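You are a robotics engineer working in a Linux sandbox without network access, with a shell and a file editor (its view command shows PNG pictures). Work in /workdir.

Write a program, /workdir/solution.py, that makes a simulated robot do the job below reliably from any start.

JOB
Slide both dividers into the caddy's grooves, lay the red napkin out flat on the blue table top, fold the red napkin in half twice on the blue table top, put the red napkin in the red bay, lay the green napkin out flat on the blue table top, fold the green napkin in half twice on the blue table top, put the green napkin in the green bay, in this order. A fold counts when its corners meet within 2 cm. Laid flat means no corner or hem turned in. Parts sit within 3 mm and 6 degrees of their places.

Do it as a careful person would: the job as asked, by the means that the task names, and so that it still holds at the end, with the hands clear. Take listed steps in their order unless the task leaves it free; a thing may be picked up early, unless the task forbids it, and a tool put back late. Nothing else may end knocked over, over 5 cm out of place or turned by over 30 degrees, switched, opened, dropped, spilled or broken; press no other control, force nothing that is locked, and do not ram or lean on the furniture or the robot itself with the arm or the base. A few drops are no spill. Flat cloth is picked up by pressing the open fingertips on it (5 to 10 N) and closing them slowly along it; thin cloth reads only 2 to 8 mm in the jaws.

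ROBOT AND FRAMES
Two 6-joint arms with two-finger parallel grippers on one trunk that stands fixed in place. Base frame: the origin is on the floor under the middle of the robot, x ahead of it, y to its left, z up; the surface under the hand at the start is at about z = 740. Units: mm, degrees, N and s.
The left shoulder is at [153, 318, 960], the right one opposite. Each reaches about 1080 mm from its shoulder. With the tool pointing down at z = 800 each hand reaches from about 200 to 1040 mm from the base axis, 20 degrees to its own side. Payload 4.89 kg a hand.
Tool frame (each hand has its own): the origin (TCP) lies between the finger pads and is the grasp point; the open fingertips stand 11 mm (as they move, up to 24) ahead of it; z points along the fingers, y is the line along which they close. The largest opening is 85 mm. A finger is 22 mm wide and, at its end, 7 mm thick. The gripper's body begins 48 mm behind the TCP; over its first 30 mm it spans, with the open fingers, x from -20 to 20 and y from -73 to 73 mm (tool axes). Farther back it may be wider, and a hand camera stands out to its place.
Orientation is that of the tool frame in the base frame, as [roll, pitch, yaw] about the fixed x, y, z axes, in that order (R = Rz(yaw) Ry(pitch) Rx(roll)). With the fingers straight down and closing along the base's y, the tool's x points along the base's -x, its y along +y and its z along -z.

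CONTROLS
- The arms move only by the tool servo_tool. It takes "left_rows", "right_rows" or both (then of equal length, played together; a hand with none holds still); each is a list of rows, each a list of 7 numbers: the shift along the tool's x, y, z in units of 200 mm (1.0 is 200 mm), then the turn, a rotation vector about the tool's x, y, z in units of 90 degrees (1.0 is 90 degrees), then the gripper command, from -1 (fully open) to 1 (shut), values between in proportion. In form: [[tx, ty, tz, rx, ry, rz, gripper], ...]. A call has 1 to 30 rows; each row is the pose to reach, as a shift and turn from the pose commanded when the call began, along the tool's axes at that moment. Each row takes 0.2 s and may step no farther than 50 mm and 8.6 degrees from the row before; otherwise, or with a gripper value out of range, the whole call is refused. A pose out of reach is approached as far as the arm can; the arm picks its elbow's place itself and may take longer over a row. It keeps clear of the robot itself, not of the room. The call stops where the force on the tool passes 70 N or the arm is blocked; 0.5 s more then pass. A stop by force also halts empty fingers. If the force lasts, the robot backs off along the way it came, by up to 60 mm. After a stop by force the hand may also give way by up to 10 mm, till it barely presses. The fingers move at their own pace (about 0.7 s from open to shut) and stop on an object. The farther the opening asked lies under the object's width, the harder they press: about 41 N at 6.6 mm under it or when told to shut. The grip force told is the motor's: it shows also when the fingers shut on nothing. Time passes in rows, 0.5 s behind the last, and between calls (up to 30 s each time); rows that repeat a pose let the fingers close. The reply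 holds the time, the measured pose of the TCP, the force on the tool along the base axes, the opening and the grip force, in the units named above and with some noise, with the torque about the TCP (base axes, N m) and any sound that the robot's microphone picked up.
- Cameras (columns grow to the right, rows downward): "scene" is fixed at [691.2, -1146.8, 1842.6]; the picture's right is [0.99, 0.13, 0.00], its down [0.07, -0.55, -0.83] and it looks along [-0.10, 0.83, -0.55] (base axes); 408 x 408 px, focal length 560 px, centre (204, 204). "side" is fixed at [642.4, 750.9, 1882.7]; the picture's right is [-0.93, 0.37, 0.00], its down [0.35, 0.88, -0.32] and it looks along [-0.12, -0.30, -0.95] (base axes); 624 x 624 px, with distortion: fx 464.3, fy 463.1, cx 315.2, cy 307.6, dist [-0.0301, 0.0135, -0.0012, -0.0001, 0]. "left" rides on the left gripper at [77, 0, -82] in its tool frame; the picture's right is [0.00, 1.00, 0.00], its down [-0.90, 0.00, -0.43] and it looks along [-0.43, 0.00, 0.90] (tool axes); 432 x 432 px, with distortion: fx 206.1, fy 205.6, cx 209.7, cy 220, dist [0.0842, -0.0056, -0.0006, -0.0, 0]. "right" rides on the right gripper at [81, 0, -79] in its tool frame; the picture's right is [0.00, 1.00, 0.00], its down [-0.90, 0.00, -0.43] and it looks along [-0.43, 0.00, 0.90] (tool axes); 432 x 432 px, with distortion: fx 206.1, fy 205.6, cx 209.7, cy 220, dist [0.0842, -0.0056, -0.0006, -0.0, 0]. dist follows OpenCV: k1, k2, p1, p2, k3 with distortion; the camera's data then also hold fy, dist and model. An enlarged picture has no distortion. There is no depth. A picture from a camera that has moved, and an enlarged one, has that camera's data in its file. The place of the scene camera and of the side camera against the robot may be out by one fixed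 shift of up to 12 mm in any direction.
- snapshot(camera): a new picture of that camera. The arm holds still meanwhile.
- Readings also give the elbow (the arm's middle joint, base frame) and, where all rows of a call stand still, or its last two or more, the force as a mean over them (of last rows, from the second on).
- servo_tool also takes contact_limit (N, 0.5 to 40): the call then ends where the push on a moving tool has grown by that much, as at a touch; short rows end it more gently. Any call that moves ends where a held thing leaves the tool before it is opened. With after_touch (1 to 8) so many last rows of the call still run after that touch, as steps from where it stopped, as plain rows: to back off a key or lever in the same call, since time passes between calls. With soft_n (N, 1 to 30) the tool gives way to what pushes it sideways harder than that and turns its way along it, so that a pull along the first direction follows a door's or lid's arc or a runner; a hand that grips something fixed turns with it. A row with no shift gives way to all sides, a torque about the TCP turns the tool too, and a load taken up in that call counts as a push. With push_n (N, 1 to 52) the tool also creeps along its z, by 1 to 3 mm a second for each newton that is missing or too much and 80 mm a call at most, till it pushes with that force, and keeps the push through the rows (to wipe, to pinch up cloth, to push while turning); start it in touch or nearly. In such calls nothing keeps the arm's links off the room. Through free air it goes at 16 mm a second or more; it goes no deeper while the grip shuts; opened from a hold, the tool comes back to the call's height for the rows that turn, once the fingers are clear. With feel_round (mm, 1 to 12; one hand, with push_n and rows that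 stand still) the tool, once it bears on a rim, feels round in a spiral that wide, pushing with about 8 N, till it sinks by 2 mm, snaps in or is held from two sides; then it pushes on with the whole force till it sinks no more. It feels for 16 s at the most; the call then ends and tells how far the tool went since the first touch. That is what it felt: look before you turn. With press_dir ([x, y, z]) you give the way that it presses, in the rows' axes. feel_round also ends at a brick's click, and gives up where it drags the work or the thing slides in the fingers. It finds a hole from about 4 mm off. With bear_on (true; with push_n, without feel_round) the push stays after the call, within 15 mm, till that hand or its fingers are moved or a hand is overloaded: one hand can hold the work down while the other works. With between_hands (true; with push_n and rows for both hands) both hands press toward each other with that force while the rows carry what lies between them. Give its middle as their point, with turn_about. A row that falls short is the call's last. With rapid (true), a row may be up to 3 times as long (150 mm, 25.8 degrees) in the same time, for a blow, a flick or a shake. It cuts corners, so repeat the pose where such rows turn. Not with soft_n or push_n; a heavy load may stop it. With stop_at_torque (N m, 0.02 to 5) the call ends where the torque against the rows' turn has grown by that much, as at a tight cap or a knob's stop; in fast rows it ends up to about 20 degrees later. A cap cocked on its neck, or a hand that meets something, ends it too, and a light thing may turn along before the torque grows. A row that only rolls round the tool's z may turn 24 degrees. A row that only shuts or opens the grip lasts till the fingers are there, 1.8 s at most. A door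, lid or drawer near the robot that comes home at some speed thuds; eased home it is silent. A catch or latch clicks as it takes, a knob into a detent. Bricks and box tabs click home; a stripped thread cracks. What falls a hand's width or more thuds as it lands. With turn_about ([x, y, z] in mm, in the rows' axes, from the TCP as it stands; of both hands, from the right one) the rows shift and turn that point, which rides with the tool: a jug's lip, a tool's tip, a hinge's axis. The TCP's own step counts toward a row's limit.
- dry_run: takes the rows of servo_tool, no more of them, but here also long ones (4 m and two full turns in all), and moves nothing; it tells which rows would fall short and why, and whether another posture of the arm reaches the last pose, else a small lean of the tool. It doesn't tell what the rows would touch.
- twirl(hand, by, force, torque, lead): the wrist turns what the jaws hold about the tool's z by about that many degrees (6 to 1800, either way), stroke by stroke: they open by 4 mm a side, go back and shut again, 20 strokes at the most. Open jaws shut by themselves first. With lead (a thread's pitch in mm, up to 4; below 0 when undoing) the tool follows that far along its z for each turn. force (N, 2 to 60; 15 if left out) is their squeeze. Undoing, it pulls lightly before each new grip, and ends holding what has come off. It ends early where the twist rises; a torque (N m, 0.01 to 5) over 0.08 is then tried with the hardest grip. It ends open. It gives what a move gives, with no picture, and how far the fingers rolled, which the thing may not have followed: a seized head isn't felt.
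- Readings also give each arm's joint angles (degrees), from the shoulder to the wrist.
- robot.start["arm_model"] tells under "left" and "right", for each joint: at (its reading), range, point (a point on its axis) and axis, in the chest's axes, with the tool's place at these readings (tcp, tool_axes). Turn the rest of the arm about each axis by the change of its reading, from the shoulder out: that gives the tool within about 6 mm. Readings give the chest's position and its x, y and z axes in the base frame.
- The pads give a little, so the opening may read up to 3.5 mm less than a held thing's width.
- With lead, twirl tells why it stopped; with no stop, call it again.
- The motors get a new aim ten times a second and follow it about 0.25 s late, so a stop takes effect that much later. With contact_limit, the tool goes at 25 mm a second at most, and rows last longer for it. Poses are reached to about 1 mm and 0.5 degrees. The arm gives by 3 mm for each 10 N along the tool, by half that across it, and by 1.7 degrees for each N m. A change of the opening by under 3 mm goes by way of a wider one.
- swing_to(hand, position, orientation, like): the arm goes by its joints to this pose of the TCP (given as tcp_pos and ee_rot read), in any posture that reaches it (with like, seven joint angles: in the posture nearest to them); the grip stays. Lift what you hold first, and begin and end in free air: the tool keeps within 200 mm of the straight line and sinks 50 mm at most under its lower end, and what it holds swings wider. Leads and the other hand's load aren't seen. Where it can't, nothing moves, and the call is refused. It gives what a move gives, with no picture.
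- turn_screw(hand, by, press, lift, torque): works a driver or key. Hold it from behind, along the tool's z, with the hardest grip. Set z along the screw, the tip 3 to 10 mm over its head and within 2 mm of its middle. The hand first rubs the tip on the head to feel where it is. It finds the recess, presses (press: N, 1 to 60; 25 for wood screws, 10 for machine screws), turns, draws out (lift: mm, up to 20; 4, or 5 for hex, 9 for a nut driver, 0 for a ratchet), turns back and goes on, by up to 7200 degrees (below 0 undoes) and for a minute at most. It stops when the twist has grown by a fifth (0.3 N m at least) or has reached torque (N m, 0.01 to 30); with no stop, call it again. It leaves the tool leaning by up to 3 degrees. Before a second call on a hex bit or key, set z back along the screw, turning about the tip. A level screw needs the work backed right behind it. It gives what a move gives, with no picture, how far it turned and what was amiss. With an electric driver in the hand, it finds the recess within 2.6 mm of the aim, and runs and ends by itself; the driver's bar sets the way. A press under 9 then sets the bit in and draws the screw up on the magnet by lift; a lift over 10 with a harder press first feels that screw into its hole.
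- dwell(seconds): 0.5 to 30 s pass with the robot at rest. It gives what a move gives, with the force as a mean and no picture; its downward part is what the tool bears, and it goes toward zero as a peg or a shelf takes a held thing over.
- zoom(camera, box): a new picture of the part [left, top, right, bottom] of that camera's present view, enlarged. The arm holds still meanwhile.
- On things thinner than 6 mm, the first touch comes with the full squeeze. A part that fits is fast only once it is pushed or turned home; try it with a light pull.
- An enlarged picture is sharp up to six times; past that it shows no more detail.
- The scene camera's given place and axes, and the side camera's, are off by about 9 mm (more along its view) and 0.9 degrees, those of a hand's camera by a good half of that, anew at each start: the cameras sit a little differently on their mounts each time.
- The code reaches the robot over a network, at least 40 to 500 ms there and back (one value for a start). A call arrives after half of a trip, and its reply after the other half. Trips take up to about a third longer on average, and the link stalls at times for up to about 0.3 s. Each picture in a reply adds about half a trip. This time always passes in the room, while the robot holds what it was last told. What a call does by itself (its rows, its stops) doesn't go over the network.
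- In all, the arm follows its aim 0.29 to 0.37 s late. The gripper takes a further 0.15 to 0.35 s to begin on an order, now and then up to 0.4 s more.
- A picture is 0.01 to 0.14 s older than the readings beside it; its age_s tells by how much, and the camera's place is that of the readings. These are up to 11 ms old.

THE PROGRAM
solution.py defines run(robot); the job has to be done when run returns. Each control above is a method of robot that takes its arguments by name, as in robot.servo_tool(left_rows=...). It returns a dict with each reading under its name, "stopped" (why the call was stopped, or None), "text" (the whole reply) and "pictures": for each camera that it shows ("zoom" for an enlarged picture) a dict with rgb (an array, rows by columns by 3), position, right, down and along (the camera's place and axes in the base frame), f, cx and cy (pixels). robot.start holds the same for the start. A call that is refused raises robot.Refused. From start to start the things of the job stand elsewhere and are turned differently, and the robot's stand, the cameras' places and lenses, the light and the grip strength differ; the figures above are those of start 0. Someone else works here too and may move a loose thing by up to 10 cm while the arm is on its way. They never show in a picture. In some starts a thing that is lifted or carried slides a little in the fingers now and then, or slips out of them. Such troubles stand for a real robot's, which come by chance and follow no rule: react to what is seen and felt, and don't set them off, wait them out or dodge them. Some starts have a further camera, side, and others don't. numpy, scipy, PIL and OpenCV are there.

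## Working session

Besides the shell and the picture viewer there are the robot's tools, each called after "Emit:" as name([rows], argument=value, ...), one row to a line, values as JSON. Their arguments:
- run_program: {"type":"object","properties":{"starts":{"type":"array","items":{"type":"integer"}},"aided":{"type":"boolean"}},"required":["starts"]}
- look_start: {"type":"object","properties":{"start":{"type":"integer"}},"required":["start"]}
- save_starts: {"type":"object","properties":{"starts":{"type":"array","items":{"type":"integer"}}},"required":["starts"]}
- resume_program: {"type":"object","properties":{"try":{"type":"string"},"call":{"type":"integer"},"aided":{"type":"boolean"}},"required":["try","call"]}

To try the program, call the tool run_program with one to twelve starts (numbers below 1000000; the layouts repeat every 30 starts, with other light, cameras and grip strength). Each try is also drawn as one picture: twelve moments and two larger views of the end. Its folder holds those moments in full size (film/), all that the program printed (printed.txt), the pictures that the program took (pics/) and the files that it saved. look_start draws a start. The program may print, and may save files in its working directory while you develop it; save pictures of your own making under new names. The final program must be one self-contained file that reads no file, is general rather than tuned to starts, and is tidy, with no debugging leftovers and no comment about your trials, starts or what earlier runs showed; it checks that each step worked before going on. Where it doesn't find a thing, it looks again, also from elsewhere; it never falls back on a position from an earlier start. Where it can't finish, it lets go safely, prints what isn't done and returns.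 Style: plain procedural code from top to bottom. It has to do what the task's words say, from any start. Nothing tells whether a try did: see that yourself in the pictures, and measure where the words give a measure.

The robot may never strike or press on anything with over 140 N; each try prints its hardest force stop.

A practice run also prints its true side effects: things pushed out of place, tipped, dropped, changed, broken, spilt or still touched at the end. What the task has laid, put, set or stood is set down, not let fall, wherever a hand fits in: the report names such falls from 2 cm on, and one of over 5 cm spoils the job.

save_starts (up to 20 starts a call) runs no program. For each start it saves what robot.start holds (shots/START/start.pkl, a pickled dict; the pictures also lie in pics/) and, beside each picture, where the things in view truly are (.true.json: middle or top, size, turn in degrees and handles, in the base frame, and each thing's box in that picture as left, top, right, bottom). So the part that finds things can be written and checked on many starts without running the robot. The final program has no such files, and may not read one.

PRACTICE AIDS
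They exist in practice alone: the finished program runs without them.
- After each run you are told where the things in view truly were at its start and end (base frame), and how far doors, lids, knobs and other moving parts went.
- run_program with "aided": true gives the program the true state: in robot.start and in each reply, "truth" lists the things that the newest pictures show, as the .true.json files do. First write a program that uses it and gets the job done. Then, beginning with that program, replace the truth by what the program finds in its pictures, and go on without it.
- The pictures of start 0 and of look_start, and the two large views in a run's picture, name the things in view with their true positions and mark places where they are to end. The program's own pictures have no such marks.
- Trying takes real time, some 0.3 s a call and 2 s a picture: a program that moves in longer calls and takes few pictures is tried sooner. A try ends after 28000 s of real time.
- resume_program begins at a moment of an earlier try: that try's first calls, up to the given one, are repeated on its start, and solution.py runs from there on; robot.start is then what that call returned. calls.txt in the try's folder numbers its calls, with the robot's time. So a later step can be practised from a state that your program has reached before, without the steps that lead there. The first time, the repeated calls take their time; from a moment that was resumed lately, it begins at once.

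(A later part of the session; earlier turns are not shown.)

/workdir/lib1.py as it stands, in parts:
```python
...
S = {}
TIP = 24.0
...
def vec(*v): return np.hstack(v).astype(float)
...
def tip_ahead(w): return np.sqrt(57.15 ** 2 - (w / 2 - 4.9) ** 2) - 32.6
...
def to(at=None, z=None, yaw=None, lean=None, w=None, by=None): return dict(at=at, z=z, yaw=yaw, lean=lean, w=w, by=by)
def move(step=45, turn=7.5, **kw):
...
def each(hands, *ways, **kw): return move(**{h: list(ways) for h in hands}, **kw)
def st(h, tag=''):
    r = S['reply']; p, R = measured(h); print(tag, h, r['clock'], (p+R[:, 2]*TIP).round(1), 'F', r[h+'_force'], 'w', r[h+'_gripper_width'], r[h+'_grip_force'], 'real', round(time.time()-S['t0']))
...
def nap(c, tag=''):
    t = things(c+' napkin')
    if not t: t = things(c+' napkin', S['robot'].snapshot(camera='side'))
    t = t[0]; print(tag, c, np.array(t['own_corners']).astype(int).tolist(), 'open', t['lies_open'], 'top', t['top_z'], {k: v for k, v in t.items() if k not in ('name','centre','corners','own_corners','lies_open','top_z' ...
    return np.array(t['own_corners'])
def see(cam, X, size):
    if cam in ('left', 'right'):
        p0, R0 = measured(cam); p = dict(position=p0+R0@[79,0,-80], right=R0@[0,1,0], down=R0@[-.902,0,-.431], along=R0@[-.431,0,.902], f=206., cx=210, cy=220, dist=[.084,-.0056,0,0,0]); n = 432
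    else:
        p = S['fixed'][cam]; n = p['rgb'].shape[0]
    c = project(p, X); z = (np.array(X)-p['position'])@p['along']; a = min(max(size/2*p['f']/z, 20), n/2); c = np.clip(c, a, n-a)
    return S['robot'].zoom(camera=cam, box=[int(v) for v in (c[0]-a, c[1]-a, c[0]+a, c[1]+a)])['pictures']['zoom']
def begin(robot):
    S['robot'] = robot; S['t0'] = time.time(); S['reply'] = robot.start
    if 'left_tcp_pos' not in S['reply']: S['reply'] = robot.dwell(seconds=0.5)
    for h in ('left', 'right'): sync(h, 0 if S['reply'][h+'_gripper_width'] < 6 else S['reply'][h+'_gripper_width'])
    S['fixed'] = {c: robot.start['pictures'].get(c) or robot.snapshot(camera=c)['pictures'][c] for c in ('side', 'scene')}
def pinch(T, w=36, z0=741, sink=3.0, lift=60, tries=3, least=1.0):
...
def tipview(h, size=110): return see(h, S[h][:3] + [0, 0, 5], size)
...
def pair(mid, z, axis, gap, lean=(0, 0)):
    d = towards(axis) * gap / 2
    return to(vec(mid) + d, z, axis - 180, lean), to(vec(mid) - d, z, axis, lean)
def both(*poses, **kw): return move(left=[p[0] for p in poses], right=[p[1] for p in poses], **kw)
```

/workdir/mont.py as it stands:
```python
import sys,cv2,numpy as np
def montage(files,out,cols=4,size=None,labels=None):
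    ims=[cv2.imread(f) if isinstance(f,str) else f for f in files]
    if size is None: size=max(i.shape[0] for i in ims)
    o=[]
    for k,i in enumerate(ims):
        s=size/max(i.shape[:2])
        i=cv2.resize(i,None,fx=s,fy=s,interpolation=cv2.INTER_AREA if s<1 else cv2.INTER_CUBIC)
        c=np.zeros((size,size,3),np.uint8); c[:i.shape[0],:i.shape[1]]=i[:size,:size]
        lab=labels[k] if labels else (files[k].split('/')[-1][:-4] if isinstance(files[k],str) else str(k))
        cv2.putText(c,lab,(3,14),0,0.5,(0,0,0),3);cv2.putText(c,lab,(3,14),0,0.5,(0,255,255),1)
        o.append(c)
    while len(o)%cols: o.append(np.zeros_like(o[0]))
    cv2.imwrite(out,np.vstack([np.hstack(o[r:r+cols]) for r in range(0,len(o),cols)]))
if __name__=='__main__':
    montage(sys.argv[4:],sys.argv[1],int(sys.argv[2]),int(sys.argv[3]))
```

```bash
cd /workdir; cat lib1.py; echo ------; cat per0.py; echo ------; cat e.py; cat last.sh
```

```text
import time
import cv2
import numpy as np
from scipy.spatial.transform import Rotation
S = {}
TIP = 24.0
SHOULDER = {'left': np.array([60., 420, 960]), 'right': np.array([60., -420, 960])}
def vec(*v): return np.hstack(v).astype(float)
def unit(v): return np.asarray(v, float) / np.linalg.norm(v)
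def heading(v): return np.degrees(np.arctan2(v[1], v[0]))
def towards(a): return vec(np.cos(np.radians(a)), np.sin(np.radians(a)))
def wrap(a, low=-180, period=360): return (a - low) % period + low
def tip_ahead(w): return np.sqrt(57.15 ** 2 - (w / 2 - 4.9) ** 2) - 32.6
def measured(hand):
    r = S['reply']
    return vec(r[hand + '_tcp_pos']), Rotation.from_euler('xyz', r[hand + '_ee_rot'], degrees=True).as_matrix()
def tool_pose(hand, aim):
    """aim = x, y, z of the fingertips, yaw, lean x, lean y, opening"""
    out = aim[:2] - SHOULDER[hand][:2]
    tilts = np.radians(np.arange(0, 35, 0.25))
    ahead = np.sqrt(out @ out - 127 ** 2) - 266 * np.sin(tilts) - 100 * np.cos(tilts)
    high = aim[2] + 266 * np.cos(tilts) - 100 * np.sin(tilts) - SHOULDER[hand][2]
    need = np.degrees(tilts[np.argmax(np.r_[np.hypot(ahead, high)[:-1], 0] < 820)])
    lean = aim[4:6] + (unit(out) * max(0, need - aim[4:6] @ unit(out)) if need else 0)
    R = (Rotation.from_rotvec([lean[1] * -1, lean[0], 0], degrees=True).inv() * Rotation.from_euler('z', aim[3], degrees=True)).as_matrix() @ np.diag([-1., 1, -1])
    return aim[:3] - R[:, 2] * TIP, R
def play(paths, **opt):
    n = max(len(p) for p in paths.values())
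    base = {h: tool_pose(h, S[h]) for h in paths}
    for k in range(0, n, 30):
        args = {}
        for h, path in paths.items():
            p0, R0 = base[h]; rows = []
            for i in range(k, min(n, k + 30)):
                S[h] = path[min(i, len(path) - 1)]
                p, R = tool_pose(h, S[h])
                rows.append(vec(R0.T @ (p - p0) / 200, Rotation.from_matrix(R0.T @ R).as_rotvec(degrees=True) / 90, np.clip(1 - 2 * S[h][6] / 85, -1, 1)).tolist())
            args[h + '_rows'] = rows; base[h] = p, R
        t0 = S['reply']['clock']
        S['reply'] = S['robot'].servo_tool(**args, **opt)
        if S.get('verbose') or S['reply']['clock'] - t0 > len(rows) * .2 + 3 or 'short' in S['reply']['text']: print('   text', len(rows), round(S['reply']['clock'] - t0, 1), ' | '.join(l for l in S['reply']['text'].split('\n') if not l.startswith(('clock', 'left_', 'right_', 'chest', 'left joints', 'right joints')))[:500])
        if S['reply']['stopped']:
            if 'as was asked' not in S['reply']['stopped']: print('  stopped:', S['reply']['stopped'])
            for h in paths: sync(h)
            break
    for h in paths:
        e = np.linalg.norm(measured(h)[0] - tool_pose(h, S[h])[0])
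        if e > 6: print('  off', h, e); sync(h)
    return S['reply']['stopped']
def sync(h, w=None):
    p, R = measured(h); z = R[:, 2]
    tilt = np.degrees(np.arccos(np.clip(-z[2], -1, 1))); lean = unit(z[:2]) * tilt if tilt > 1 else np.zeros(2)
    flat = Rotation.from_rotvec([-lean[1], lean[0], 0], degrees=True).as_matrix() @ R
    j = S['reply'][h + '_joint angles']; near = j[6] - j[0] if h == 'left' else j[0] - j[6]
    S[h] = vec(p + z * TIP, wrap(heading(flat[:, 1]) - 90, near - 180), lean, S[h][6] if w is None else w)
def to(at=None, z=None, yaw=None, lean=None, w=None, by=None): return dict(at=at, z=z, yaw=yaw, lean=lean, w=w, by=by)
def move(step=45, turn=7.5, **kw):
    ways = {h: kw.pop(h) for h in ('left', 'right') if h in kw}
    now = {h: S[h] for h in ways}; paths = {h: [] for h in ways}
    for i in range(max(map(len, ways.values()))):
        goal = {h: now[h].copy() for h in ways}; n = 1
        for h, g in goal.items():
            if i < len(ways[h]):
                t = ways[h][i]
                for key, part in (('at', slice(0, 2)), ('z', 2), ('yaw', 3), ('lean', slice(4, 6)), ('w', 6)):
                    if t[key] is not None: g[part] = t[key]
                if t['by'] is not None: g[:3] += t['by']
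            n = max(n, np.linalg.norm(g[:3] - now[h][:3]) / step, np.linalg.norm(g[3:6] - now[h][3:6]) / turn)
        n = int(np.ceil(n - 1e-6))
        while True:
            part = {h: [now[h] + (goal[h] - now[h]) * k / n for k in range(n + 1)] for h in ways}
            poses = [[tool_pose(h, a) for a in part[h]] for h in ways]
            if all(np.linalg.norm(a[0] - b[0]) < 47 and Rotation.from_matrix(a[1].T @ b[1]).magnitude() < np.radians(7.8) for p in poses for a, b in zip(p, p[1:])): break
            n += 1
        for h in ways: paths[h] += part[h][1:]
        now = goal
    return play(paths, **kw)
def each(hands, *ways, **kw): return move(**{h: list(ways) for h in hands}, **kw)
def st(h, tag=''):
    r = S['reply']; p, R = measured(h); print(tag, h, r['clock'], (p+R[:, 2]*TIP).round(1), 'F', r[h+'_force'], 'w', r[h+'_gripper_width'], r[h+'_grip_force'], 'real', round(time.time()-S['t0']))
def things(name, r=None): return [t for t in (r or S['reply']).get('truth', []) if t['name'] == name]
def nap(c, tag=''):
    t = things(c+' napkin')
    if not t: t = things(c+' napkin', S['robot'].snapshot(camera='side'))
    t = t[0]; print(tag, c, np.array(t['own_corners']).astype(int).tolist(), 'open', t['lies_open'], 'top', t['top_z'], {k: v for k, v in t.items() if k not in ('name','centre','corners','own_corners','lies_open','top_z','box')} or '')
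    return np.array(t['own_corners'])
def see(cam, X, size):
    if cam in ('left', 'right'):
        p0, R0 = measured(cam); p = dict(position=p0+R0@[79,0,-80], right=R0@[0,1,0], down=R0@[-.902,0,-.431], along=R0@[-.431,0,.902], f=206., cx=210, cy=220, dist=[.084,-.0056,0,0,0]); n = 432
    else:
        p = S['fixed'][cam]; n = p['rgb'].shape[0]
    c = project(p, X); z = (np.array(X)-p['position'])@p['along']; a = min(max(size/2*p['f']/z, 20), n/2); c = np.clip(c, a, n-a)
    return S['robot'].zoom(camera=cam, box=[int(v) for v in (c[0]-a, c[1]-a, c[0]+a, c[1]+a)])['pictures']['zoom']
def begin(robot):
    S['robot'] = robot; S['t0'] = time.time(); S['reply'] = robot.start
    if 'left_tcp_pos' not in S['reply']: S['reply'] = robot.dwell(seconds=0.5)
    for h in ('left', 'right'): sync(h, 0 if S['reply'][h+'_gripper_width'] < 6 else S['reply'][h+'_gripper_width'])
    S['fixed'] = {c: robot.start['pictures'].get(c) or robot.snapshot(camera=c)['pictures'][c] for c in ('side', 'scene')}
def pinch(T, w=36, z0=741, sink=3.0, lift=60, tries=3, least=1.0):
    T = dict(T)
    for attempt in range(tries):
        z = z0 + tip_ahead(w) - TIP
        move(**{h: [to(T[h][0], z + lift, T[h][1], T[h][2] if len(T[h]) > 2 else (0, 0), w), to(z=z + 8)] for h in T})
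        each(T, to(z=z - sink), step=4)
        for h in T: st(h, 'down')
        each(T, *[to(w=v, z=z0 + tip_ahead(v) - TIP - sink) for v in np.linspace(w, 0, int(w / 6) + 1)[1:]])
        for h in T: st(h, 'shut')
        weak = [h for h in T if S['reply'][h + '_grip_force'] < 20]
        if weak:
            each(weak, to(w=6), to(w=0))
            for h in weak: st(h, 'again')
        T = {h: T[h] for h in T if S['reply'][h + '_gripper_width'] < least}
        if not T: return True
        each(T, to(w=w), to(by=(0, 0, 20))); w += 6; lift = 20
def look(hand, colour, at, size=480, yaw=0, z=1120):
    move(**{hand: [to(vec(at) - towards(yaw) * (10 if hand == 'left' else 100), z, yaw, (0, 0), 85)]})
    v = cloth_view(top_view(see(hand, vec(at, 740), size), (335, 880, 160, 845), 741), colour)
    cs = find_corners(v); print('corners', [(k['tip'].round().tolist(), round(k['score'], 2), k['shade']) for k in cs if k['score'] > .6])
    return v, cs
def snap(cs, colour, ids):
    c = nap(colour)[:, :2]
    k = min(cs, key=lambda k: min(np.linalg.norm(k['tip'] - c[i]) for i in ids) - 10*k['score'])
    i = min(ids, key=lambda i: np.linalg.norm(k['tip'] - c[i])); print('snap', i, (k['tip']-c[i]).round(1))
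    k['tip'] = c[i]; k['b'] = heading(k['hems'][0] + k['hems'][1]); return k
def tipview(h, size=110): return see(h, S[h][:3] + [0, 0, 5], size)
def spread(T, wide=60, sink=2.0, z0=741):
    p = {h: S[h][:2].copy() for h in T}
    move(**{h: [to(p[h] + T[h] * v / 2, z0 + tip_ahead(v) - TIP - sink, w=v) for v in np.repeat(np.arange(6, wide + 1, 6), 2)] for h in T})
def iron(h, tip, b):
    d = towards(b)
    move(**{h: [to(vec(tip) + 62 * d, 810, wrap(b - 90, -90, 180), (0, 0), 0), to(z=765)]})
    move(**{h: [to(vec(tip) + 34 * d, 748), to(vec(tip) + 20 * d, 744), to(vec(tip) + 16 * d, 738.5), to(vec(tip) + 10 * d), to(z=760)]}, step=8)
    move(**{h: [to(z=820)]})
def pair(mid, z, axis, gap, lean=(0, 0)):
    d = towards(axis) * gap / 2
    return to(vec(mid) + d, z, axis - 180, lean), to(vec(mid) - d, z, axis, lean)
def both(*poses, **kw): return move(left=[p[0] for p in poses], right=[p[1] for p in poses], **kw)
------
from scipy import ndimage
CHECK = 11.5
def project(pic, points):
    d = np.asarray(points, float) - pic['position']
    depth = np.maximum(d @ pic['along'], 1e-3)
    x, y = d @ pic['right'] / depth, d @ pic['down'] / depth
    if 'dist' in pic:
        k1, k2, p1, p2, k3 = pic['dist']
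        r = np.minimum(x * x + y * y, 4)
        s = 1 + k1 * r + k2 * r * r + k3 * r ** 3
        x, y = x * s + 2 * p1 * x * y + p2 * (r + 2 * x * x), y * s + p1 * (r + 2 * y * y) + 2 * p2 * x * y
    return np.stack([pic['f'] * x + pic['cx'], pic.get('fy', pic['f']) * y + pic['cy']], -1)
def top_view(pic, box, z, step=1.0):
    xs, ys = np.arange(box[0], box[1], step), np.arange(box[2], box[3], step)
    X, Y = np.meshgrid(xs, ys, indexing='ij')
    uv = project(pic, np.stack([X, Y, np.full(X.shape, z)], -1)).astype(np.float32)
    n = pic['rgb'].shape[0]
    seen = ((uv >= 0) & (uv <= n - 1)).all(-1)
    rgb = cv2.remap(np.ascontiguousarray(pic['rgb']), uv[..., 0], uv[..., 1], cv2.INTER_LINEAR, borderMode=cv2.BORDER_REPLICATE).astype(np.float32) + 2
    return dict(rgb=rgb, seen=seen, origin=np.array([xs[0], ys[0]]), step=step)
def sample(view, layer, points):
    ij = (np.asarray(points) - view['origin']) / view['step']
    return ndimage.map_coordinates(layer, [ij[..., 0], ij[..., 1]], order=1, mode='nearest')
def cloth_view(view, colour):
    log = np.log(cv2.GaussianBlur(view['rgb'], (0, 0), 0.7 / view['step']))
    u, v, light = log[..., 2] - log[..., 0], log[..., 2] - log[..., 1], log.max(-1)
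    usable = view['seen'] & (light > np.percentile(light[view['seen']], 80) - 0.9)
    table = usable & (u > np.percentile(u[usable], 85) - 0.1)
    du, dv = np.median(u[table]) - u, np.median(v[table]) - v
    mask = usable & (np.maximum(du, 1.5 * dv) > 0.15)
    mask = ndimage.binary_opening(ndimage.binary_fill_holes(ndimage.binary_closing(mask, iterations=1)), iterations=1)
    tint = (du - dv - 0.14) * (1 if colour == 'red' else -1)
    labels, n = ndimage.label(mask)
    best = 1 + np.argmax(ndimage.sum((tint > 0.25) * 1. - (tint < -0.25), labels, range(1, n + 1)))
    mask = labels == best
    lo, hi = np.percentile(tint[mask], [12, 90])
    view['ink'] = np.sqrt(np.clip((tint - lo) / (hi - lo), 0, 1))
    view['mask'] = mask
    c = max(cv2.findContours(mask.astype(np.uint8), cv2.RETR_EXTERNAL, cv2.CHAIN_APPROX_NONE)[0], key=len)[:, 0, ::-1] * view['step'] + view['origin']
    c = ndimage.gaussian_filter1d(c, 1.0 / view['step'], axis=0, mode='wrap')
    s = np.r_[0, np.cumsum(np.linalg.norm(np.diff(c, axis=0), axis=1))]
    view['outline'] = np.stack([np.interp(np.arange(0, s[-1]), s, c[:, k]) for k in (0, 1)], 1)
    return view
def cross(a, b): return a[..., 0] * b[..., 1] - a[..., 1] * b[..., 0]
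def fit_line(points):
    mid = points.mean(0); d = np.linalg.svd(points - mid, full_matrices=False)[2][0]
    return mid, d * np.sign(d @ (points[-1] - points[0]))
def find_corners(view):
    c = view['outline']; n = len(c)
    a, b = np.roll(c, 12, 0) - c, np.roll(c, -12, 0) - c
    turn = np.degrees(np.arctan2(cross(b, a) * np.sign(cross(c, np.roll(c, -1, 0)).sum()), (a * b).sum(1))) % 360
    found = []
    g = (np.arange(12) + 0.5) / 4
    U, V = np.meshgrid(g, g, indexing='ij')
    for i in np.flatnonzero((turn == ndimage.minimum_filter1d(turn, 15, mode='wrap')) & (turn < 130)):
        best = None
        for reach in (16, 30):
            (p, e1), (q, e2) = (fit_line(c[(i + s * np.arange(3, reach)) % n]) for s in (1, -1))
            if abs(cross(e1, e2)) < 0.75: continue
            tip_ = p + e1 * cross(q - p, e2) / cross(e1, e2)
            if np.linalg.norm(tip_ - c[i]) > 6: continue
            for s1 in (9, 10.2, 11.5, 12.6):
                for s2 in (9, 10.2, 11.5, 12.6):
                    ink = sample(view, view['ink'], tip_ + U[..., None] * e1 * s1 + V[..., None] * e2 * s2)
                    for k1 in (0, 1):
                        for k2 in (0, 1):
                            score = np.corrcoef(ink.ravel(), ((U.astype(int) + k1) % 2 + (V.astype(int) + k2) % 2).ravel())[0, 1]
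                            if best is None or score > best['score']:
                                best = dict(tip=tip_, hems=(e1, e2), shade=k1 + k2, score=score, index=i, size=(s1, s2))
        if best: found.append(best)
    return sorted(found, key=lambda k: -k['score'])
------
def run(robot):
    begin(robot); col = 'red'; H = ('left', 'right')
    gap = 127; L = 42; ax = vec(np.sin(np.radians(L)), np.cos(np.radians(L))); nr = vec(-ax[1], ax[0])
    def at(w, back=0):
        low = vec(529, 741 + 7 * ax[0] + 1.5) + ax * back
        c = low + nr * w / 2 + ax * (tip_ahead(w) - TIP)
        p = pair((c[0], 290), c[1], 90, gap, (-L, 0))
        for q in p: q['w'] = w
        return p
    both(pair((560, 290), 830, 90, gap, (-20, 0)), at(36, 50))
    tipview('right')
    both(at(36, 20), step=10); tipview('right')
    both(at(36), step=6); tipview('right'); st('left'); st('right'); nap(col)
    for ws in ((30, 24), (18, 12), (6, 0)):
        both(*[at(w) for w in ws]); tipview('right'); st('left'); st('right'); nap(col)
    weak = [h for h in H if S['reply'][h + '_grip_force'] < 20]
    if weak: each(weak, to(w=4), to(w=0)); st('left'); st('right')
    both(pair((520, 290), 920, 90, gap), step=15); st('left'); st('right'); nap(col); tipview('right')
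#!/bin/bash
# last.sh cols size : montage of the newest run's own zooms
d=$(ls -d runs/*/ | tail -1); tail -1 $d/calls.txt
python3 mont.py v/a.png ${1:-3} ${2:-500} $(ls $d/pics/*zoom.png | tail -${3:-12})
```

Emit:
resume_program(try="runs/027_start0", call=131, aided=true)

```text
start 0: the program ran to its end; ended at 241 s after 17 calls; force stops 0; side effects: napkin red is still touched; picture: runs/028_start0/film.png
truly, at the start (base frame, mm): divider middle [576.0, 360.0, 766.0], turned -58.0 degrees; divider middle [692.0, 323.0, 766.0], turned -92.0 degrees; red napkin middle [475.0, 701.0, 759.0], its own corners [[462.0, 781.0, 741.0], [390.0, 681.0, 764.0], [434.0, 593.0, 741.0], [567.0, 773.0, 741.0]], 31% lying open; blue table top top [608.0, 380.0, 740.0], turned -90.0 degrees; red bay top [463.0, 45.0, 746.0], turned -90.0 degrees; green napkin middle [695.0, 690.0, 757.0], its own corners [[692.0, 796.0, 759.0], [682.0, 703.0, 741.0], [690.0, 562.0, 741.0], [730.0, 737.0, 741.0]], 25% lying open; green bay top [715.0, 45.0, 746.0], turned -90.0 degrees; table caddy middle [589.0, 45.0, 762.0], turned -90.0 degrees
truly, at the end (base frame, mm): divider middle [567.0, 45.0, 772.0], turned -90.0 degrees; divider middle [612.0, 46.0, 772.0], turned -90.0 degrees; red napkin middle [526.0, 320.0, 846.0], its own corners [[513.0, 305.0, 759.0], [554.0, 293.0, 749.0], [540.0, 314.0, 741.0], [537.0, 314.0, 763.0]], 10% lying open; blue table top top [608.0, 380.0, 740.0], turned -90.0 degrees; red bay top [463.0, 45.0, 746.0], turned -90.0 degrees; green napkin middle [695.0, 690.0, 757.0], its own corners [[692.0, 796.0, 759.0], [682.0, 703.0, 741.0], [690.0, 562.0, 741.0], [730.0, 737.0, 741.0]], 25% lying open; green bay top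 [715.0, 45.0, 746.0], turned -90.0 degrees; table caddy middle [589.0, 45.0, 762.0], turned -90.0 degrees
   text 6 2.1 right hand out of reach, approached as far as the arm can: row 6 (row 6: joint 3 at its end (1 is at the shoulder); short by 14.0 mm and 8.0 degrees) | stops so far: 1, the hardest at 70 N
  off right 15.05758615701013
   text 5 1.4 right hand out of reach, approached as far as the arm can: row 3 (row 3: joint 3 at its end (1 is at the shoulder); short by 7.0 mm and 2.0 degrees) | stops so far: 1, the hardest at 70 N
  off left 12.03489358542629
  off right 24.295273802646054
 left 232.4 [514.9 353.5 758.8] F [0.2, 0.3, 0.5] w 35.8 0.1 real 29
 right 232.4 [514.9 226.5 758.3] F [0.3, 0.4, 0.8] w 35.9 0.0 real 29
 red [[403, 214, 742], [407, 221, 741], [391, 235, 741], [403, 217, 741]] open 0.25 top 770.0 
 left 233.6 [520.6 352.7 755.5] F [-0.5, 0.2, -0.2] w 23.7 0.1 real 39
 right 233.6 [519.3 225.9 755. ] F [-0.3, 0.6, 2.4] w 23.3 0.0 real 39
 red [[403, 213, 742], [406, 220, 741], [390, 234, 741], [403, 216, 741]] open 0.26 top 771.0 
   text 2 1.8 right hand out of reach, approached as far as the arm can: row 2 (row 2: joint 3 at its end (1 is at the shoulder); short by 5.0 mm and 0.0 degrees) | stops so far: 1, the hardest at 70 N
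 left 235.4 [524.3 353.3 751.5] F [0.3, -0.4, 0.2] w 12.2 0.4 real 52
 right 235.4 [521.  225.6 752.1] F [0.4, 0.2, 0.0] w 11.6 0.2 real 52
 red [[403, 214, 742], [406, 220, 741], [390, 234, 741], [403, 216, 741]] open 0.26 top 768.0 
 left 236.6 [528.9 352.9 748. ] F [0.3, 0.4, 0.6] w 2.6 8.2 real 63
 right 236.6 [524.7 224.9 748.2] F [-0.1, 0.3, 0.2] w 0.0 32.5 real 63
 red [[402, 218, 742], [406, 221, 741], [390, 235, 741], [403, 220, 742]] open 0.26 top 764.0 
 left 238.2 [528.8 352.9 748.5] F [-0.7, -0.6, 3.0] w 2.4 40.4 real 77
 right 238.2 [524.7 224.7 748.6] F [0.0, 0.1, 0.0] w 0.0 32.8 real 77
 left 241.3 [520.6 354.3 920.2] F [-0.3, 0.2, -0.5] w 2.2 40.8 real 105
 right 241.3 [515.4 225.3 920.6] F [-0.2, 0.0, 0.6] w 0.0 32.8 real 105
 red [[513, 305, 759], [552, 292, 749], [541, 313, 741], [537, 313, 763]] open 0.1 top 944.0
```

```bash
cd /workdir; ./last.sh 4 440 7
```

```text
148 241.4 s zoom
```

View /workdir/v/a.png

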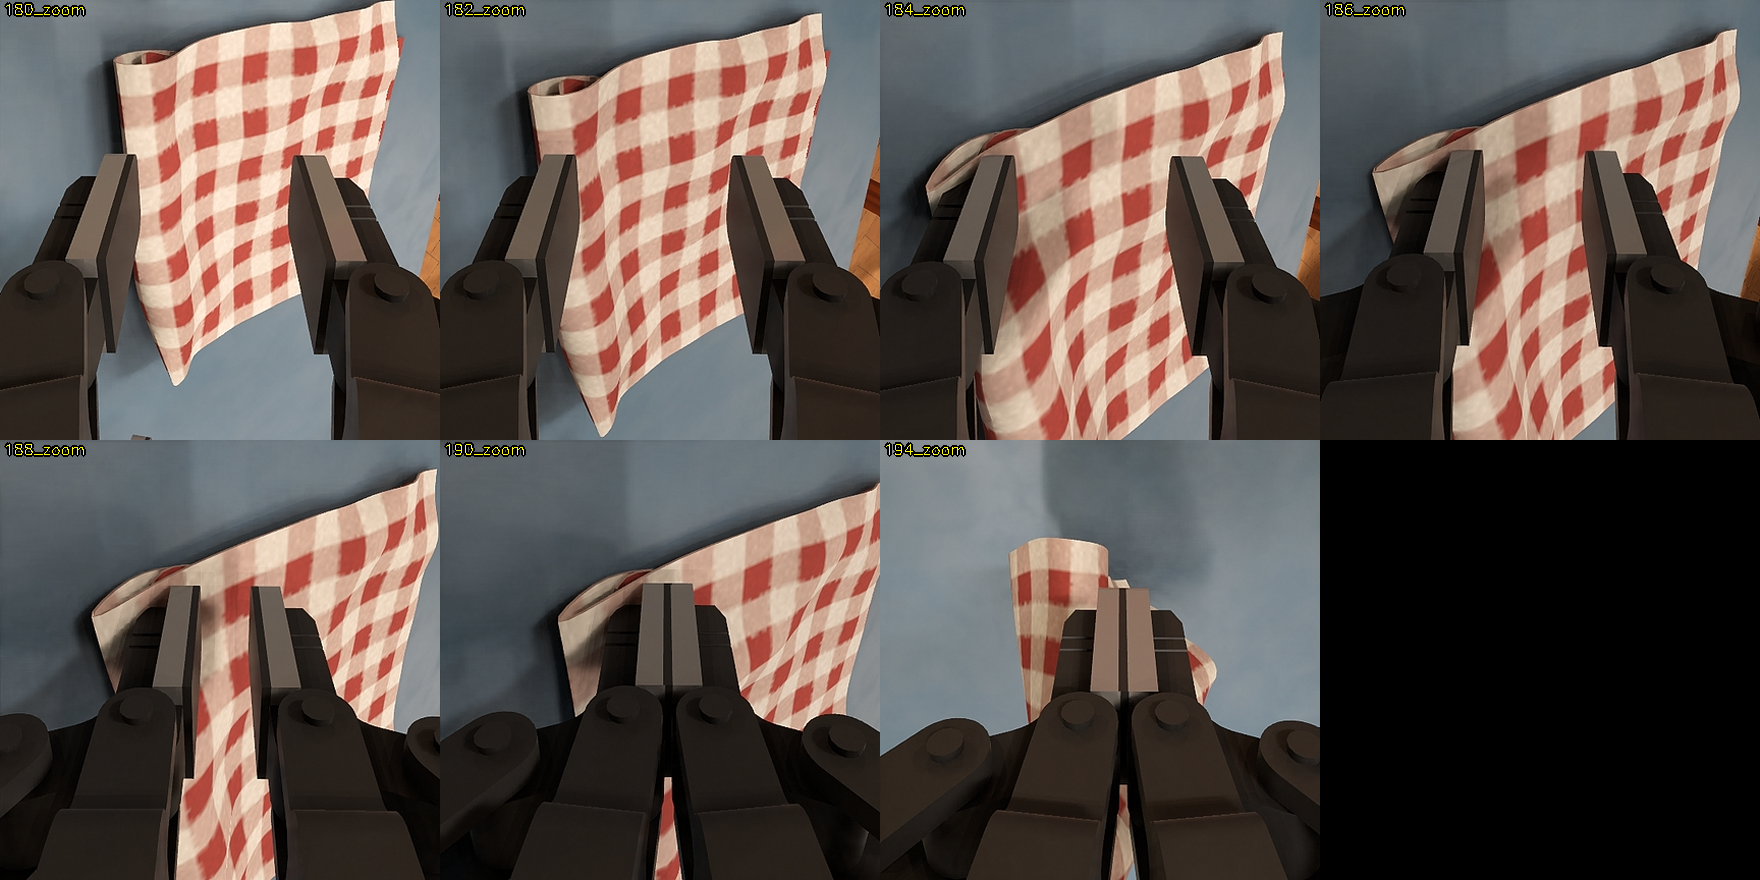

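```bash
cd /workdir
cat > e.py <<'E'
def run(robot):
    begin(robot); col = 'red'; h = 'left'
    move(left=[to(z=900, lean=(0, 0))], right=[to(z=900, lean=(0, 0))])
    move(right=[to((450, -100), 1000)])
    c = nap(col); see('side', (470, 290, 740), 300)
    mid = c[:, :2].mean(0) + (70, 70); print(mid)
    pinch({h: (mid, 45)}, w=84, z0=742, sink=3, tries=1); nap(col); tipview(h, 200)
    move(left=[to(z=860)], step=20); st(h); nap(col); see('scene', S[h][:3] - [0, 0, 30], 250); tipview(h, 200)
    move(left=[to((463, 45), 880), to(z=800)]); nap(col); see('scene', S[h][:3] - [0, 0, 30], 250)
    move(left=[to(z=765)], step=10); nap(col); tipview(h, 200)
    z0 = 748
    move(left=[to(z=z0)], step=6); st(h); nap(col); tipview(h, 200)
    move(left=[to(w=v, z=z0 + tip_ahead(v) - TIP - 2) for v in np.arange(6, 85, 6)]); st(h); nap(col); tipview(h, 200)
    move(left=[to(z=770), to(z=950)], step=30); nap(col); see(h, (463, 45, 746), 260)
E
cat lib1.py per0.py e.py > solution.py
```

```text
(no output)
```

Emit:
resume_program(try="runs/025_start0", call=128, aided=true)

```text
start 0: the program ran to its end; ended at 256 s after 22 calls; force stops 0; side effects: none; picture: runs/029_start0/film.png
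truly, at the start (base frame, mm): divider middle [576.0, 360.0, 766.0], turned -58.0 degrees; divider middle [692.0, 323.0, 766.0], turned -92.0 degrees; red napkin middle [475.0, 701.0, 759.0], its own corners [[462.0, 781.0, 741.0], [390.0, 681.0, 764.0], [434.0, 593.0, 741.0], [567.0, 773.0, 741.0]], 31% lying open; blue table top top [608.0, 380.0, 740.0], turned -90.0 degrees; red bay top [463.0, 45.0, 746.0], turned -90.0 degrees; green napkin middle [695.0, 690.0, 757.0], its own corners [[692.0, 796.0, 759.0], [682.0, 703.0, 741.0], [690.0, 562.0, 741.0], [730.0, 737.0, 741.0]], 25% lying open; green bay top [715.0, 45.0, 746.0], turned -90.0 degrees; table caddy middle [589.0, 45.0, 762.0], turned -90.0 degrees
truly, at the end (base frame, mm): divider middle [567.0, 45.0, 772.0], turned -90.0 degrees; divider middle [612.0, 46.0, 772.0], turned -90.0 degrees; red napkin middle [460.0, 74.0, 761.0], its own corners [[382.0, -12.0, 747.0], [472.0, 149.0, 824.0], [368.0, 8.0, 747.0], [390.0, -13.0, 747.0]], 20% lying open; blue table top top [608.0, 380.0, 740.0], turned -90.0 degrees; red bay top [463.0, 45.0, 746.0], turned -90.0 degrees; green napkin middle [695.0, 690.0, 757.0], its own corners [[692.0, 796.0, 759.0], [682.0, 703.0, 741.0], [690.0, 562.0, 741.0], [730.0, 737.0, 741.0]], 25% lying open; green bay top [715.0, 45.0, 746.0], turned -90.0 degrees; table caddy middle [589.0, 45.0, 762.0], turned -90.0 degrees
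truly, parts that move: light switch rocker turns from -7 (shut) to 7 (open) degrees: 7 at the start, 7 to 7 on the way, 7 at the end
 red [[401, 214, 741], [401, 221, 741], [386, 235, 741], [399, 217, 741]] open 0.26 top 765.0 
[466.75 291.75]
down left 236.9 [469.4 292.8 729.7] F [-0.3, 0.0, 11.9] w 83.3 7.7 real 16
shut left 242.2 [470.2 292.5 742.4] F [-0.2, -2.3, 9.9] w 2.9 40.6 real 46
 red [[401, 233, 743], [400, 225, 741], [390, 247, 741], [402, 234, 742]] open 0.17 top 780.0 
 left 244.4 [468.8 292.3 860.2] F [0.0, 0.2, -1.2] w 2.9 40.6 real 72
 red [[400, 237, 850], [442, 266, 741], [392, 245, 839], [401, 238, 849]] open 0.13 top 893.0 
 red [[397, -14, 789], [473, 149, 822], [386, 0, 779], [399, -13, 787]] open 0.14 top 832.0 
 red [[398, -12, 753], [472, 162, 820], [385, 10, 747], [401, -9, 749]] open 0.17 top 820.0 
 left 249.9 [465.2  45.1 750.2] F [-0.8, -0.1, 7.5] w 2.9 41.6 real 129
 red [[404, -23, 751], [472, 162, 820], [380, 1, 750], [407, -21, 747]] open 0.18 top 820.0 
 left 253.9 [464.7  45.7 734.8] F [-1.2, 1.3, 7.4] w 85.8 4.1 real 164
 red [[382, -12, 747], [472, 148, 824], [368, 8, 747], [390, -13, 747]] open 0.2 top 824.0 
 red [[382, -12, 747], [472, 149, 824], [368, 8, 747], [390, -13, 747]] open 0.2 top 824.0
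```

```bash
cd /workdir; ./last.sh 3 480 9
```

```text
150 256.4 s zoom
```

View /workdir/v/a.png

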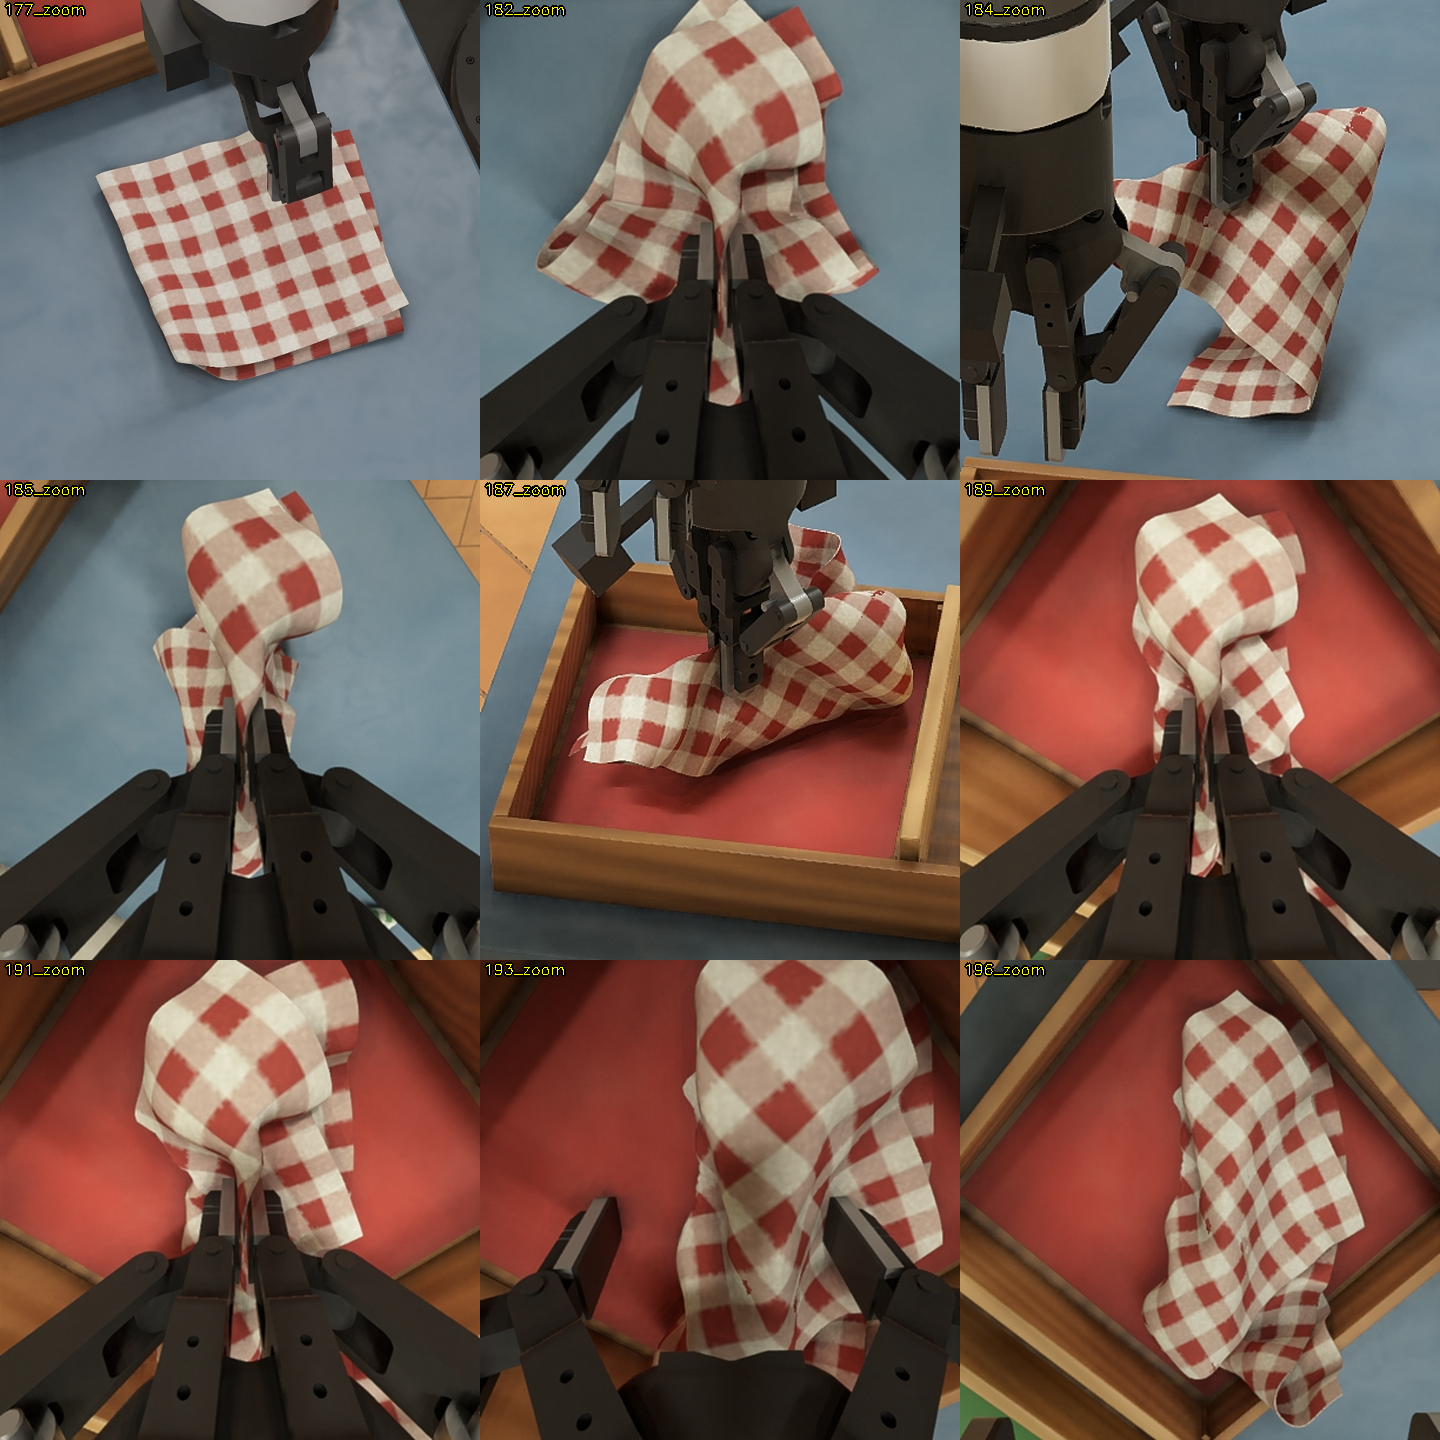

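```bash
cd /workdir; for r in 025 026 027; do echo == $r; cat runs/${r}_start0/printed.txt | cut -c1-170; ls runs/${r}_start0; done
```

```text
== 025
 left 215.0 [312.2 352.8 759.3] F [-0.5, -0.5, 0.3] w 2.4 41.0 real 57
 right 215.0 [311.9 227.8 759.3] F [0.1, 0.3, -0.5] w 3.2 9.6 real 57
 red [[297, 212, 644], [321, 218, 636], [313, 237, 621], [318, 226, 643]] open 0.07 top 784.0 
 left 218.8 [520.  352.4 750.2] F [-0.7, -0.7, 0.4] w 2.4 41.0 real 95
 right 218.8 [520.3 227.2 750.1] F [-0.5, 0.7, 2.6] w 3.9 11.5 real 95
 red [[401, 214, 741], [401, 221, 741], [385, 235, 741], [399, 217, 741]] open 0.24 top 774.0 
corners [([553.0, 212.0], np.float64(0.93), 0), ([404.0, 215.0], np.float64(0.9), 0), ([390.0, 236.0], np.float64(0.81), 2)]
 red [[401, 214, 741], [401, 221, 741], [386, 235, 741], [399, 217, 741]] open 0.26 top 765.0 
calls.txt
film
film.png
pics
printed.txt
solution.py
== 026
down left 235.2 [541.3 351.6 738.4] F [-0.8, -0.5, 7.8] w 52.9 1.8 real 15
down right 235.2 [539.8 227.9 739.3] F [1.2, 1.0, 4.7] w 52.9 1.3 real 15
   text 8 8.1 stops so far: 1, the hardest at 70 N
shut left 243.3 [542.  351.4 742.4] F [-0.3, 0.1, 6.4] w 5.0 3.8 real 72
shut right 243.3 [540.4 228.  743.2] F [0.5, 1.3, 7.8] w 6.7 6.2 real 72
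again left 245.4 [542.1 351.  742.9] F [0.6, -1.3, 0.4] w 2.2 40.2 real 85
again right 245.4 [540.8 228.1 743.7] F [0.5, -0.5, 1.0] w 3.4 40.4 real 85
 red [[423, 212, 741], [416, 222, 741], [402, 236, 741], [418, 218, 741]] open 0.25 top 762.0 
 left 248.2 [540.1 351.7 884.3] F [0.4, -0.7, -0.3] w 2.2 40.8 real 105
 right 248.2 [539.1 226.6 884.6] F [-0.5, 0.9, 0.6] w 3.4 40.9 real 105
 red [[524, 209, 769], [530, 214, 746], [513, 222, 741], [533, 216, 762]] open 0.06 top 903.0 
   text 23 1.9 left hand out of reach, approached as far as the arm can: row 6 (row 6: the arm would meet the other arm; short by 12.0 mm and 0.0 degrees) | stops so far:
  off left 180.65046360305857
  off right 169.43633022465988
 left 254.6 [401.8 132.7 866.3] F [0.2, -0.1, 0.3] w 2.2 40.8 real 139
 right 254.6 [525.1 120.1 863.9] F [0.0, 0.9, -0.5] w 2.7 40.5 real 139
 red [[544, 164, 759], [538, 182, 742], [530, 192, 741], [537, 168, 754]] open 0.12 top 880.0 
 red [[546, 164, 742], [537, 192, 741], [528, 200, 741], [538, 172, 741]] open 0.2 top 793.0 
calls.txt
film
film.png
pics
printed.txt
solution.py
== 027
 red [[408, 214, 741], [409, 221, 741], [393, 235, 741], [407, 217, 741]] open 0.23 top 774.0 
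 red [[407, 213, 741], [408, 220, 741], [392, 234, 741], [406, 216, 741]] open 0.26 top 771.0 
 red [[407, 213, 741], [408, 220, 741], [392, 234, 741], [406, 216, 741]] open 0.26 top 771.0 
   text 6 4.8 stops so far: 1, the hardest at 70 N
   text 4 12.5 stops so far: 1, the hardest at 70 N
 left 240.6 [533.8 353.7 747.6] F [-0.5, -0.4, 0.3] w 2.5 41.3 real 73
 right 240.6 [533.1 226.6 747. ] F [0.2, 0.5, 0.1] w 2.7 40.3 real 73
 red [[433, 196, 741], [407, 223, 741], [393, 236, 741], [416, 211, 741]] open 0.26 top 772.0 
 left 243.3 [533.8 353.4 938. ] F [0.5, -0.4, 0.1] w 2.5 40.4 real 84
 right 243.3 [532.4 225.9 936.7] F [0.4, 0.3, -0.3] w 2.7 40.8 real 84
 red [[527, 201, 830], [536, 232, 794], [537, 244, 784], [539, 225, 812]] open 0.06 top 962.0 
 left 251.9 [414.9 109.1 758.1] F [1.1, -0.7, 3.2] w 2.5 41.0 real 122
 right 251.9 [414.9 -18.7 757.2] F [1.3, -0.3, 3.1] w 2.7 40.5 real 122
 red [[515, -45, 748], [553, -14, 750], [562, -5, 754], [537, -24, 749]] open 0.27 top 780.0 
 red [[514, -45, 748], [553, -15, 749], [561, -6, 753], [536, -24, 749]] open 0.29 top 764.0 
calls.txt
film
film.png
pics
printed.txt
solution.py
```

```bash
cd /workdir; cat > e.py <<'E'
def hook(T, w=52, z0=742, sink=2.5):
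    """T[h] = (place of the still finger, direction to the sweeping finger, yaw)"""
    def at(h, v, dz): return to(T[h][0] + T[h][1] * v / 2, z0 + tip_ahead(v) - TIP + dz, T[h][2], (0, 0), v)
    move(**{h: [at(h, w, 60), at(h, w, 10)] for h in T})
    move(**{h: [at(h, w, -sink)] for h in T}, step=4)
    for h in T: st(h, 'down')
    tipview('right', 130)
    move(**{h: [at(h, v, -sink) for v in np.linspace(w, 0, int(w / 4) + 1)[1:]] for h in T})
    for h in T: st(h, 'shut')
    weak = [h for h in T if S['reply'][h + '_grip_force'] < 20]
    if weak:
        each(weak, to(w=4), to(w=0))
        for h in weak: st(h, 'again')
def run(robot):
    begin(robot); col = 'red'; H = ('left', 'right')
    each(H, to(z=820, lean=(0, 0)))
    nap(col)
    hook({'left': (vec(520, 352), vec(1, 0), -90), 'right': (vec(520, 226), vec(1, 0), 90)}); nap(col); tipview('right', 130)
    both(pair((470, 289), 800, 90, 126), pair((420, 289), 900, 90, 126), pair((410, 289), 950, 90, 126), step=25); nap(col); see('scene', (410, 289, 880), 260)
    both(pair((400, 45), 950, 90, 126), step=30); nap(col)
    both(*[pair((x, 45), z, 90, 126) for x, z in ((385, 890), (400, 865), (440, 830), (490, 785), (520, 758))], step=20); nap(col); tipview('right', 200)
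    each(H, to(w=14), to(by=(6, 0, 14)), to(by=(0, 0, 25)), to(by=(0, 0, 80)))
    nap(col); see('right', (463, 45, 746), 260)
E
cat lib1.py per0.py e.py > solution.py
```

```text
(no output)
```

Emit:
resume_program(try="runs/025_start0", call=128, aided=true)

```text
start 0: the program ran to its end; ended at 255 s after 16 calls; force stops 0; side effects: none; picture: runs/030_start0/film.png
truly, at the start (base frame, mm): divider middle [576.0, 360.0, 766.0], turned -58.0 degrees; divider middle [692.0, 323.0, 766.0], turned -92.0 degrees; red napkin middle [475.0, 701.0, 759.0], its own corners [[462.0, 781.0, 741.0], [390.0, 681.0, 764.0], [434.0, 593.0, 741.0], [567.0, 773.0, 741.0]], 31% lying open; blue table top top [608.0, 380.0, 740.0], turned -90.0 degrees; red bay top [463.0, 45.0, 746.0], turned -90.0 degrees; green napkin middle [695.0, 690.0, 757.0], its own corners [[692.0, 796.0, 759.0], [682.0, 703.0, 741.0], [690.0, 562.0, 741.0], [730.0, 737.0, 741.0]], 25% lying open; green bay top [715.0, 45.0, 746.0], turned -90.0 degrees; table caddy middle [589.0, 45.0, 762.0], turned -90.0 degrees
truly, at the end (base frame, mm): divider middle [567.0, 45.0, 772.0], turned -90.0 degrees; divider middle [612.0, 46.0, 772.0], turned -90.0 degrees; red napkin middle [469.0, 43.0, 750.0], its own corners [[402.0, -29.0, 760.0], [392.0, -24.0, 747.0], [388.0, -15.0, 747.0], [399.0, -23.0, 757.0]], 26% lying open; blue table top top [608.0, 380.0, 740.0], turned -90.0 degrees; red bay top [463.0, 45.0, 746.0], turned -90.0 degrees; green napkin middle [695.0, 690.0, 757.0], its own corners [[692.0, 796.0, 759.0], [682.0, 703.0, 741.0], [690.0, 562.0, 741.0], [730.0, 737.0, 741.0]], 25% lying open; green bay top [715.0, 45.0, 746.0], turned -90.0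 degrees; table caddy middle [589.0, 45.0, 762.0], turned -90.0 degrees
truly, parts that move: light switch rocker turns from -7 (shut) to 7 (open) degrees: 7 at the start, 7 to 7 on the way, 7 at the end
 red [[401, 214, 741], [401, 221, 741], [386, 235, 741], [399, 217, 741]] open 0.26 top 765.0 
down left 236.9 [548.3 352.5 738.8] F [-0.2, 0.9, 5.4] w 51.9 1.0 real 21
down right 236.9 [546.5 227.5 739.7] F [-1.1, -0.5, 3.4] w 52.4 0.6 real 21
shut left 240.3 [524.6 352.1 742.5] F [1.4, -0.3, 6.6] w 2.4 9.4 real 46
shut right 240.3 [522.2 228.1 743.2] F [1.3, 0.1, 5.8] w 3.1 34.8 real 46
again left 242.7 [524.5 352.  743.1] F [0.1, -0.7, 0.5] w 1.8 40.9 real 61
 red [[401, 215, 741], [400, 223, 741], [385, 238, 741], [400, 218, 741]] open 0.24 top 759.0 
 red [[396, 207, 833], [409, 215, 813], [409, 224, 798], [409, 214, 829]] open 0.06 top 966.0 
 red [[389, -37, 831], [402, -29, 811], [403, -21, 796], [402, -30, 828]] open 0.06 top 965.0 
 red [[402, -28, 761], [392, -24, 747], [389, -15, 747], [399, -22, 758]] open 0.23 top 775.0 
 red [[402, -29, 760], [392, -24, 747], [388, -15, 747], [399, -23, 757]] open 0.26 top 770.0
```

```bash
cd /workdir; ./last.sh 3 480 5
```

```text
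144 254.8 s zoom
```

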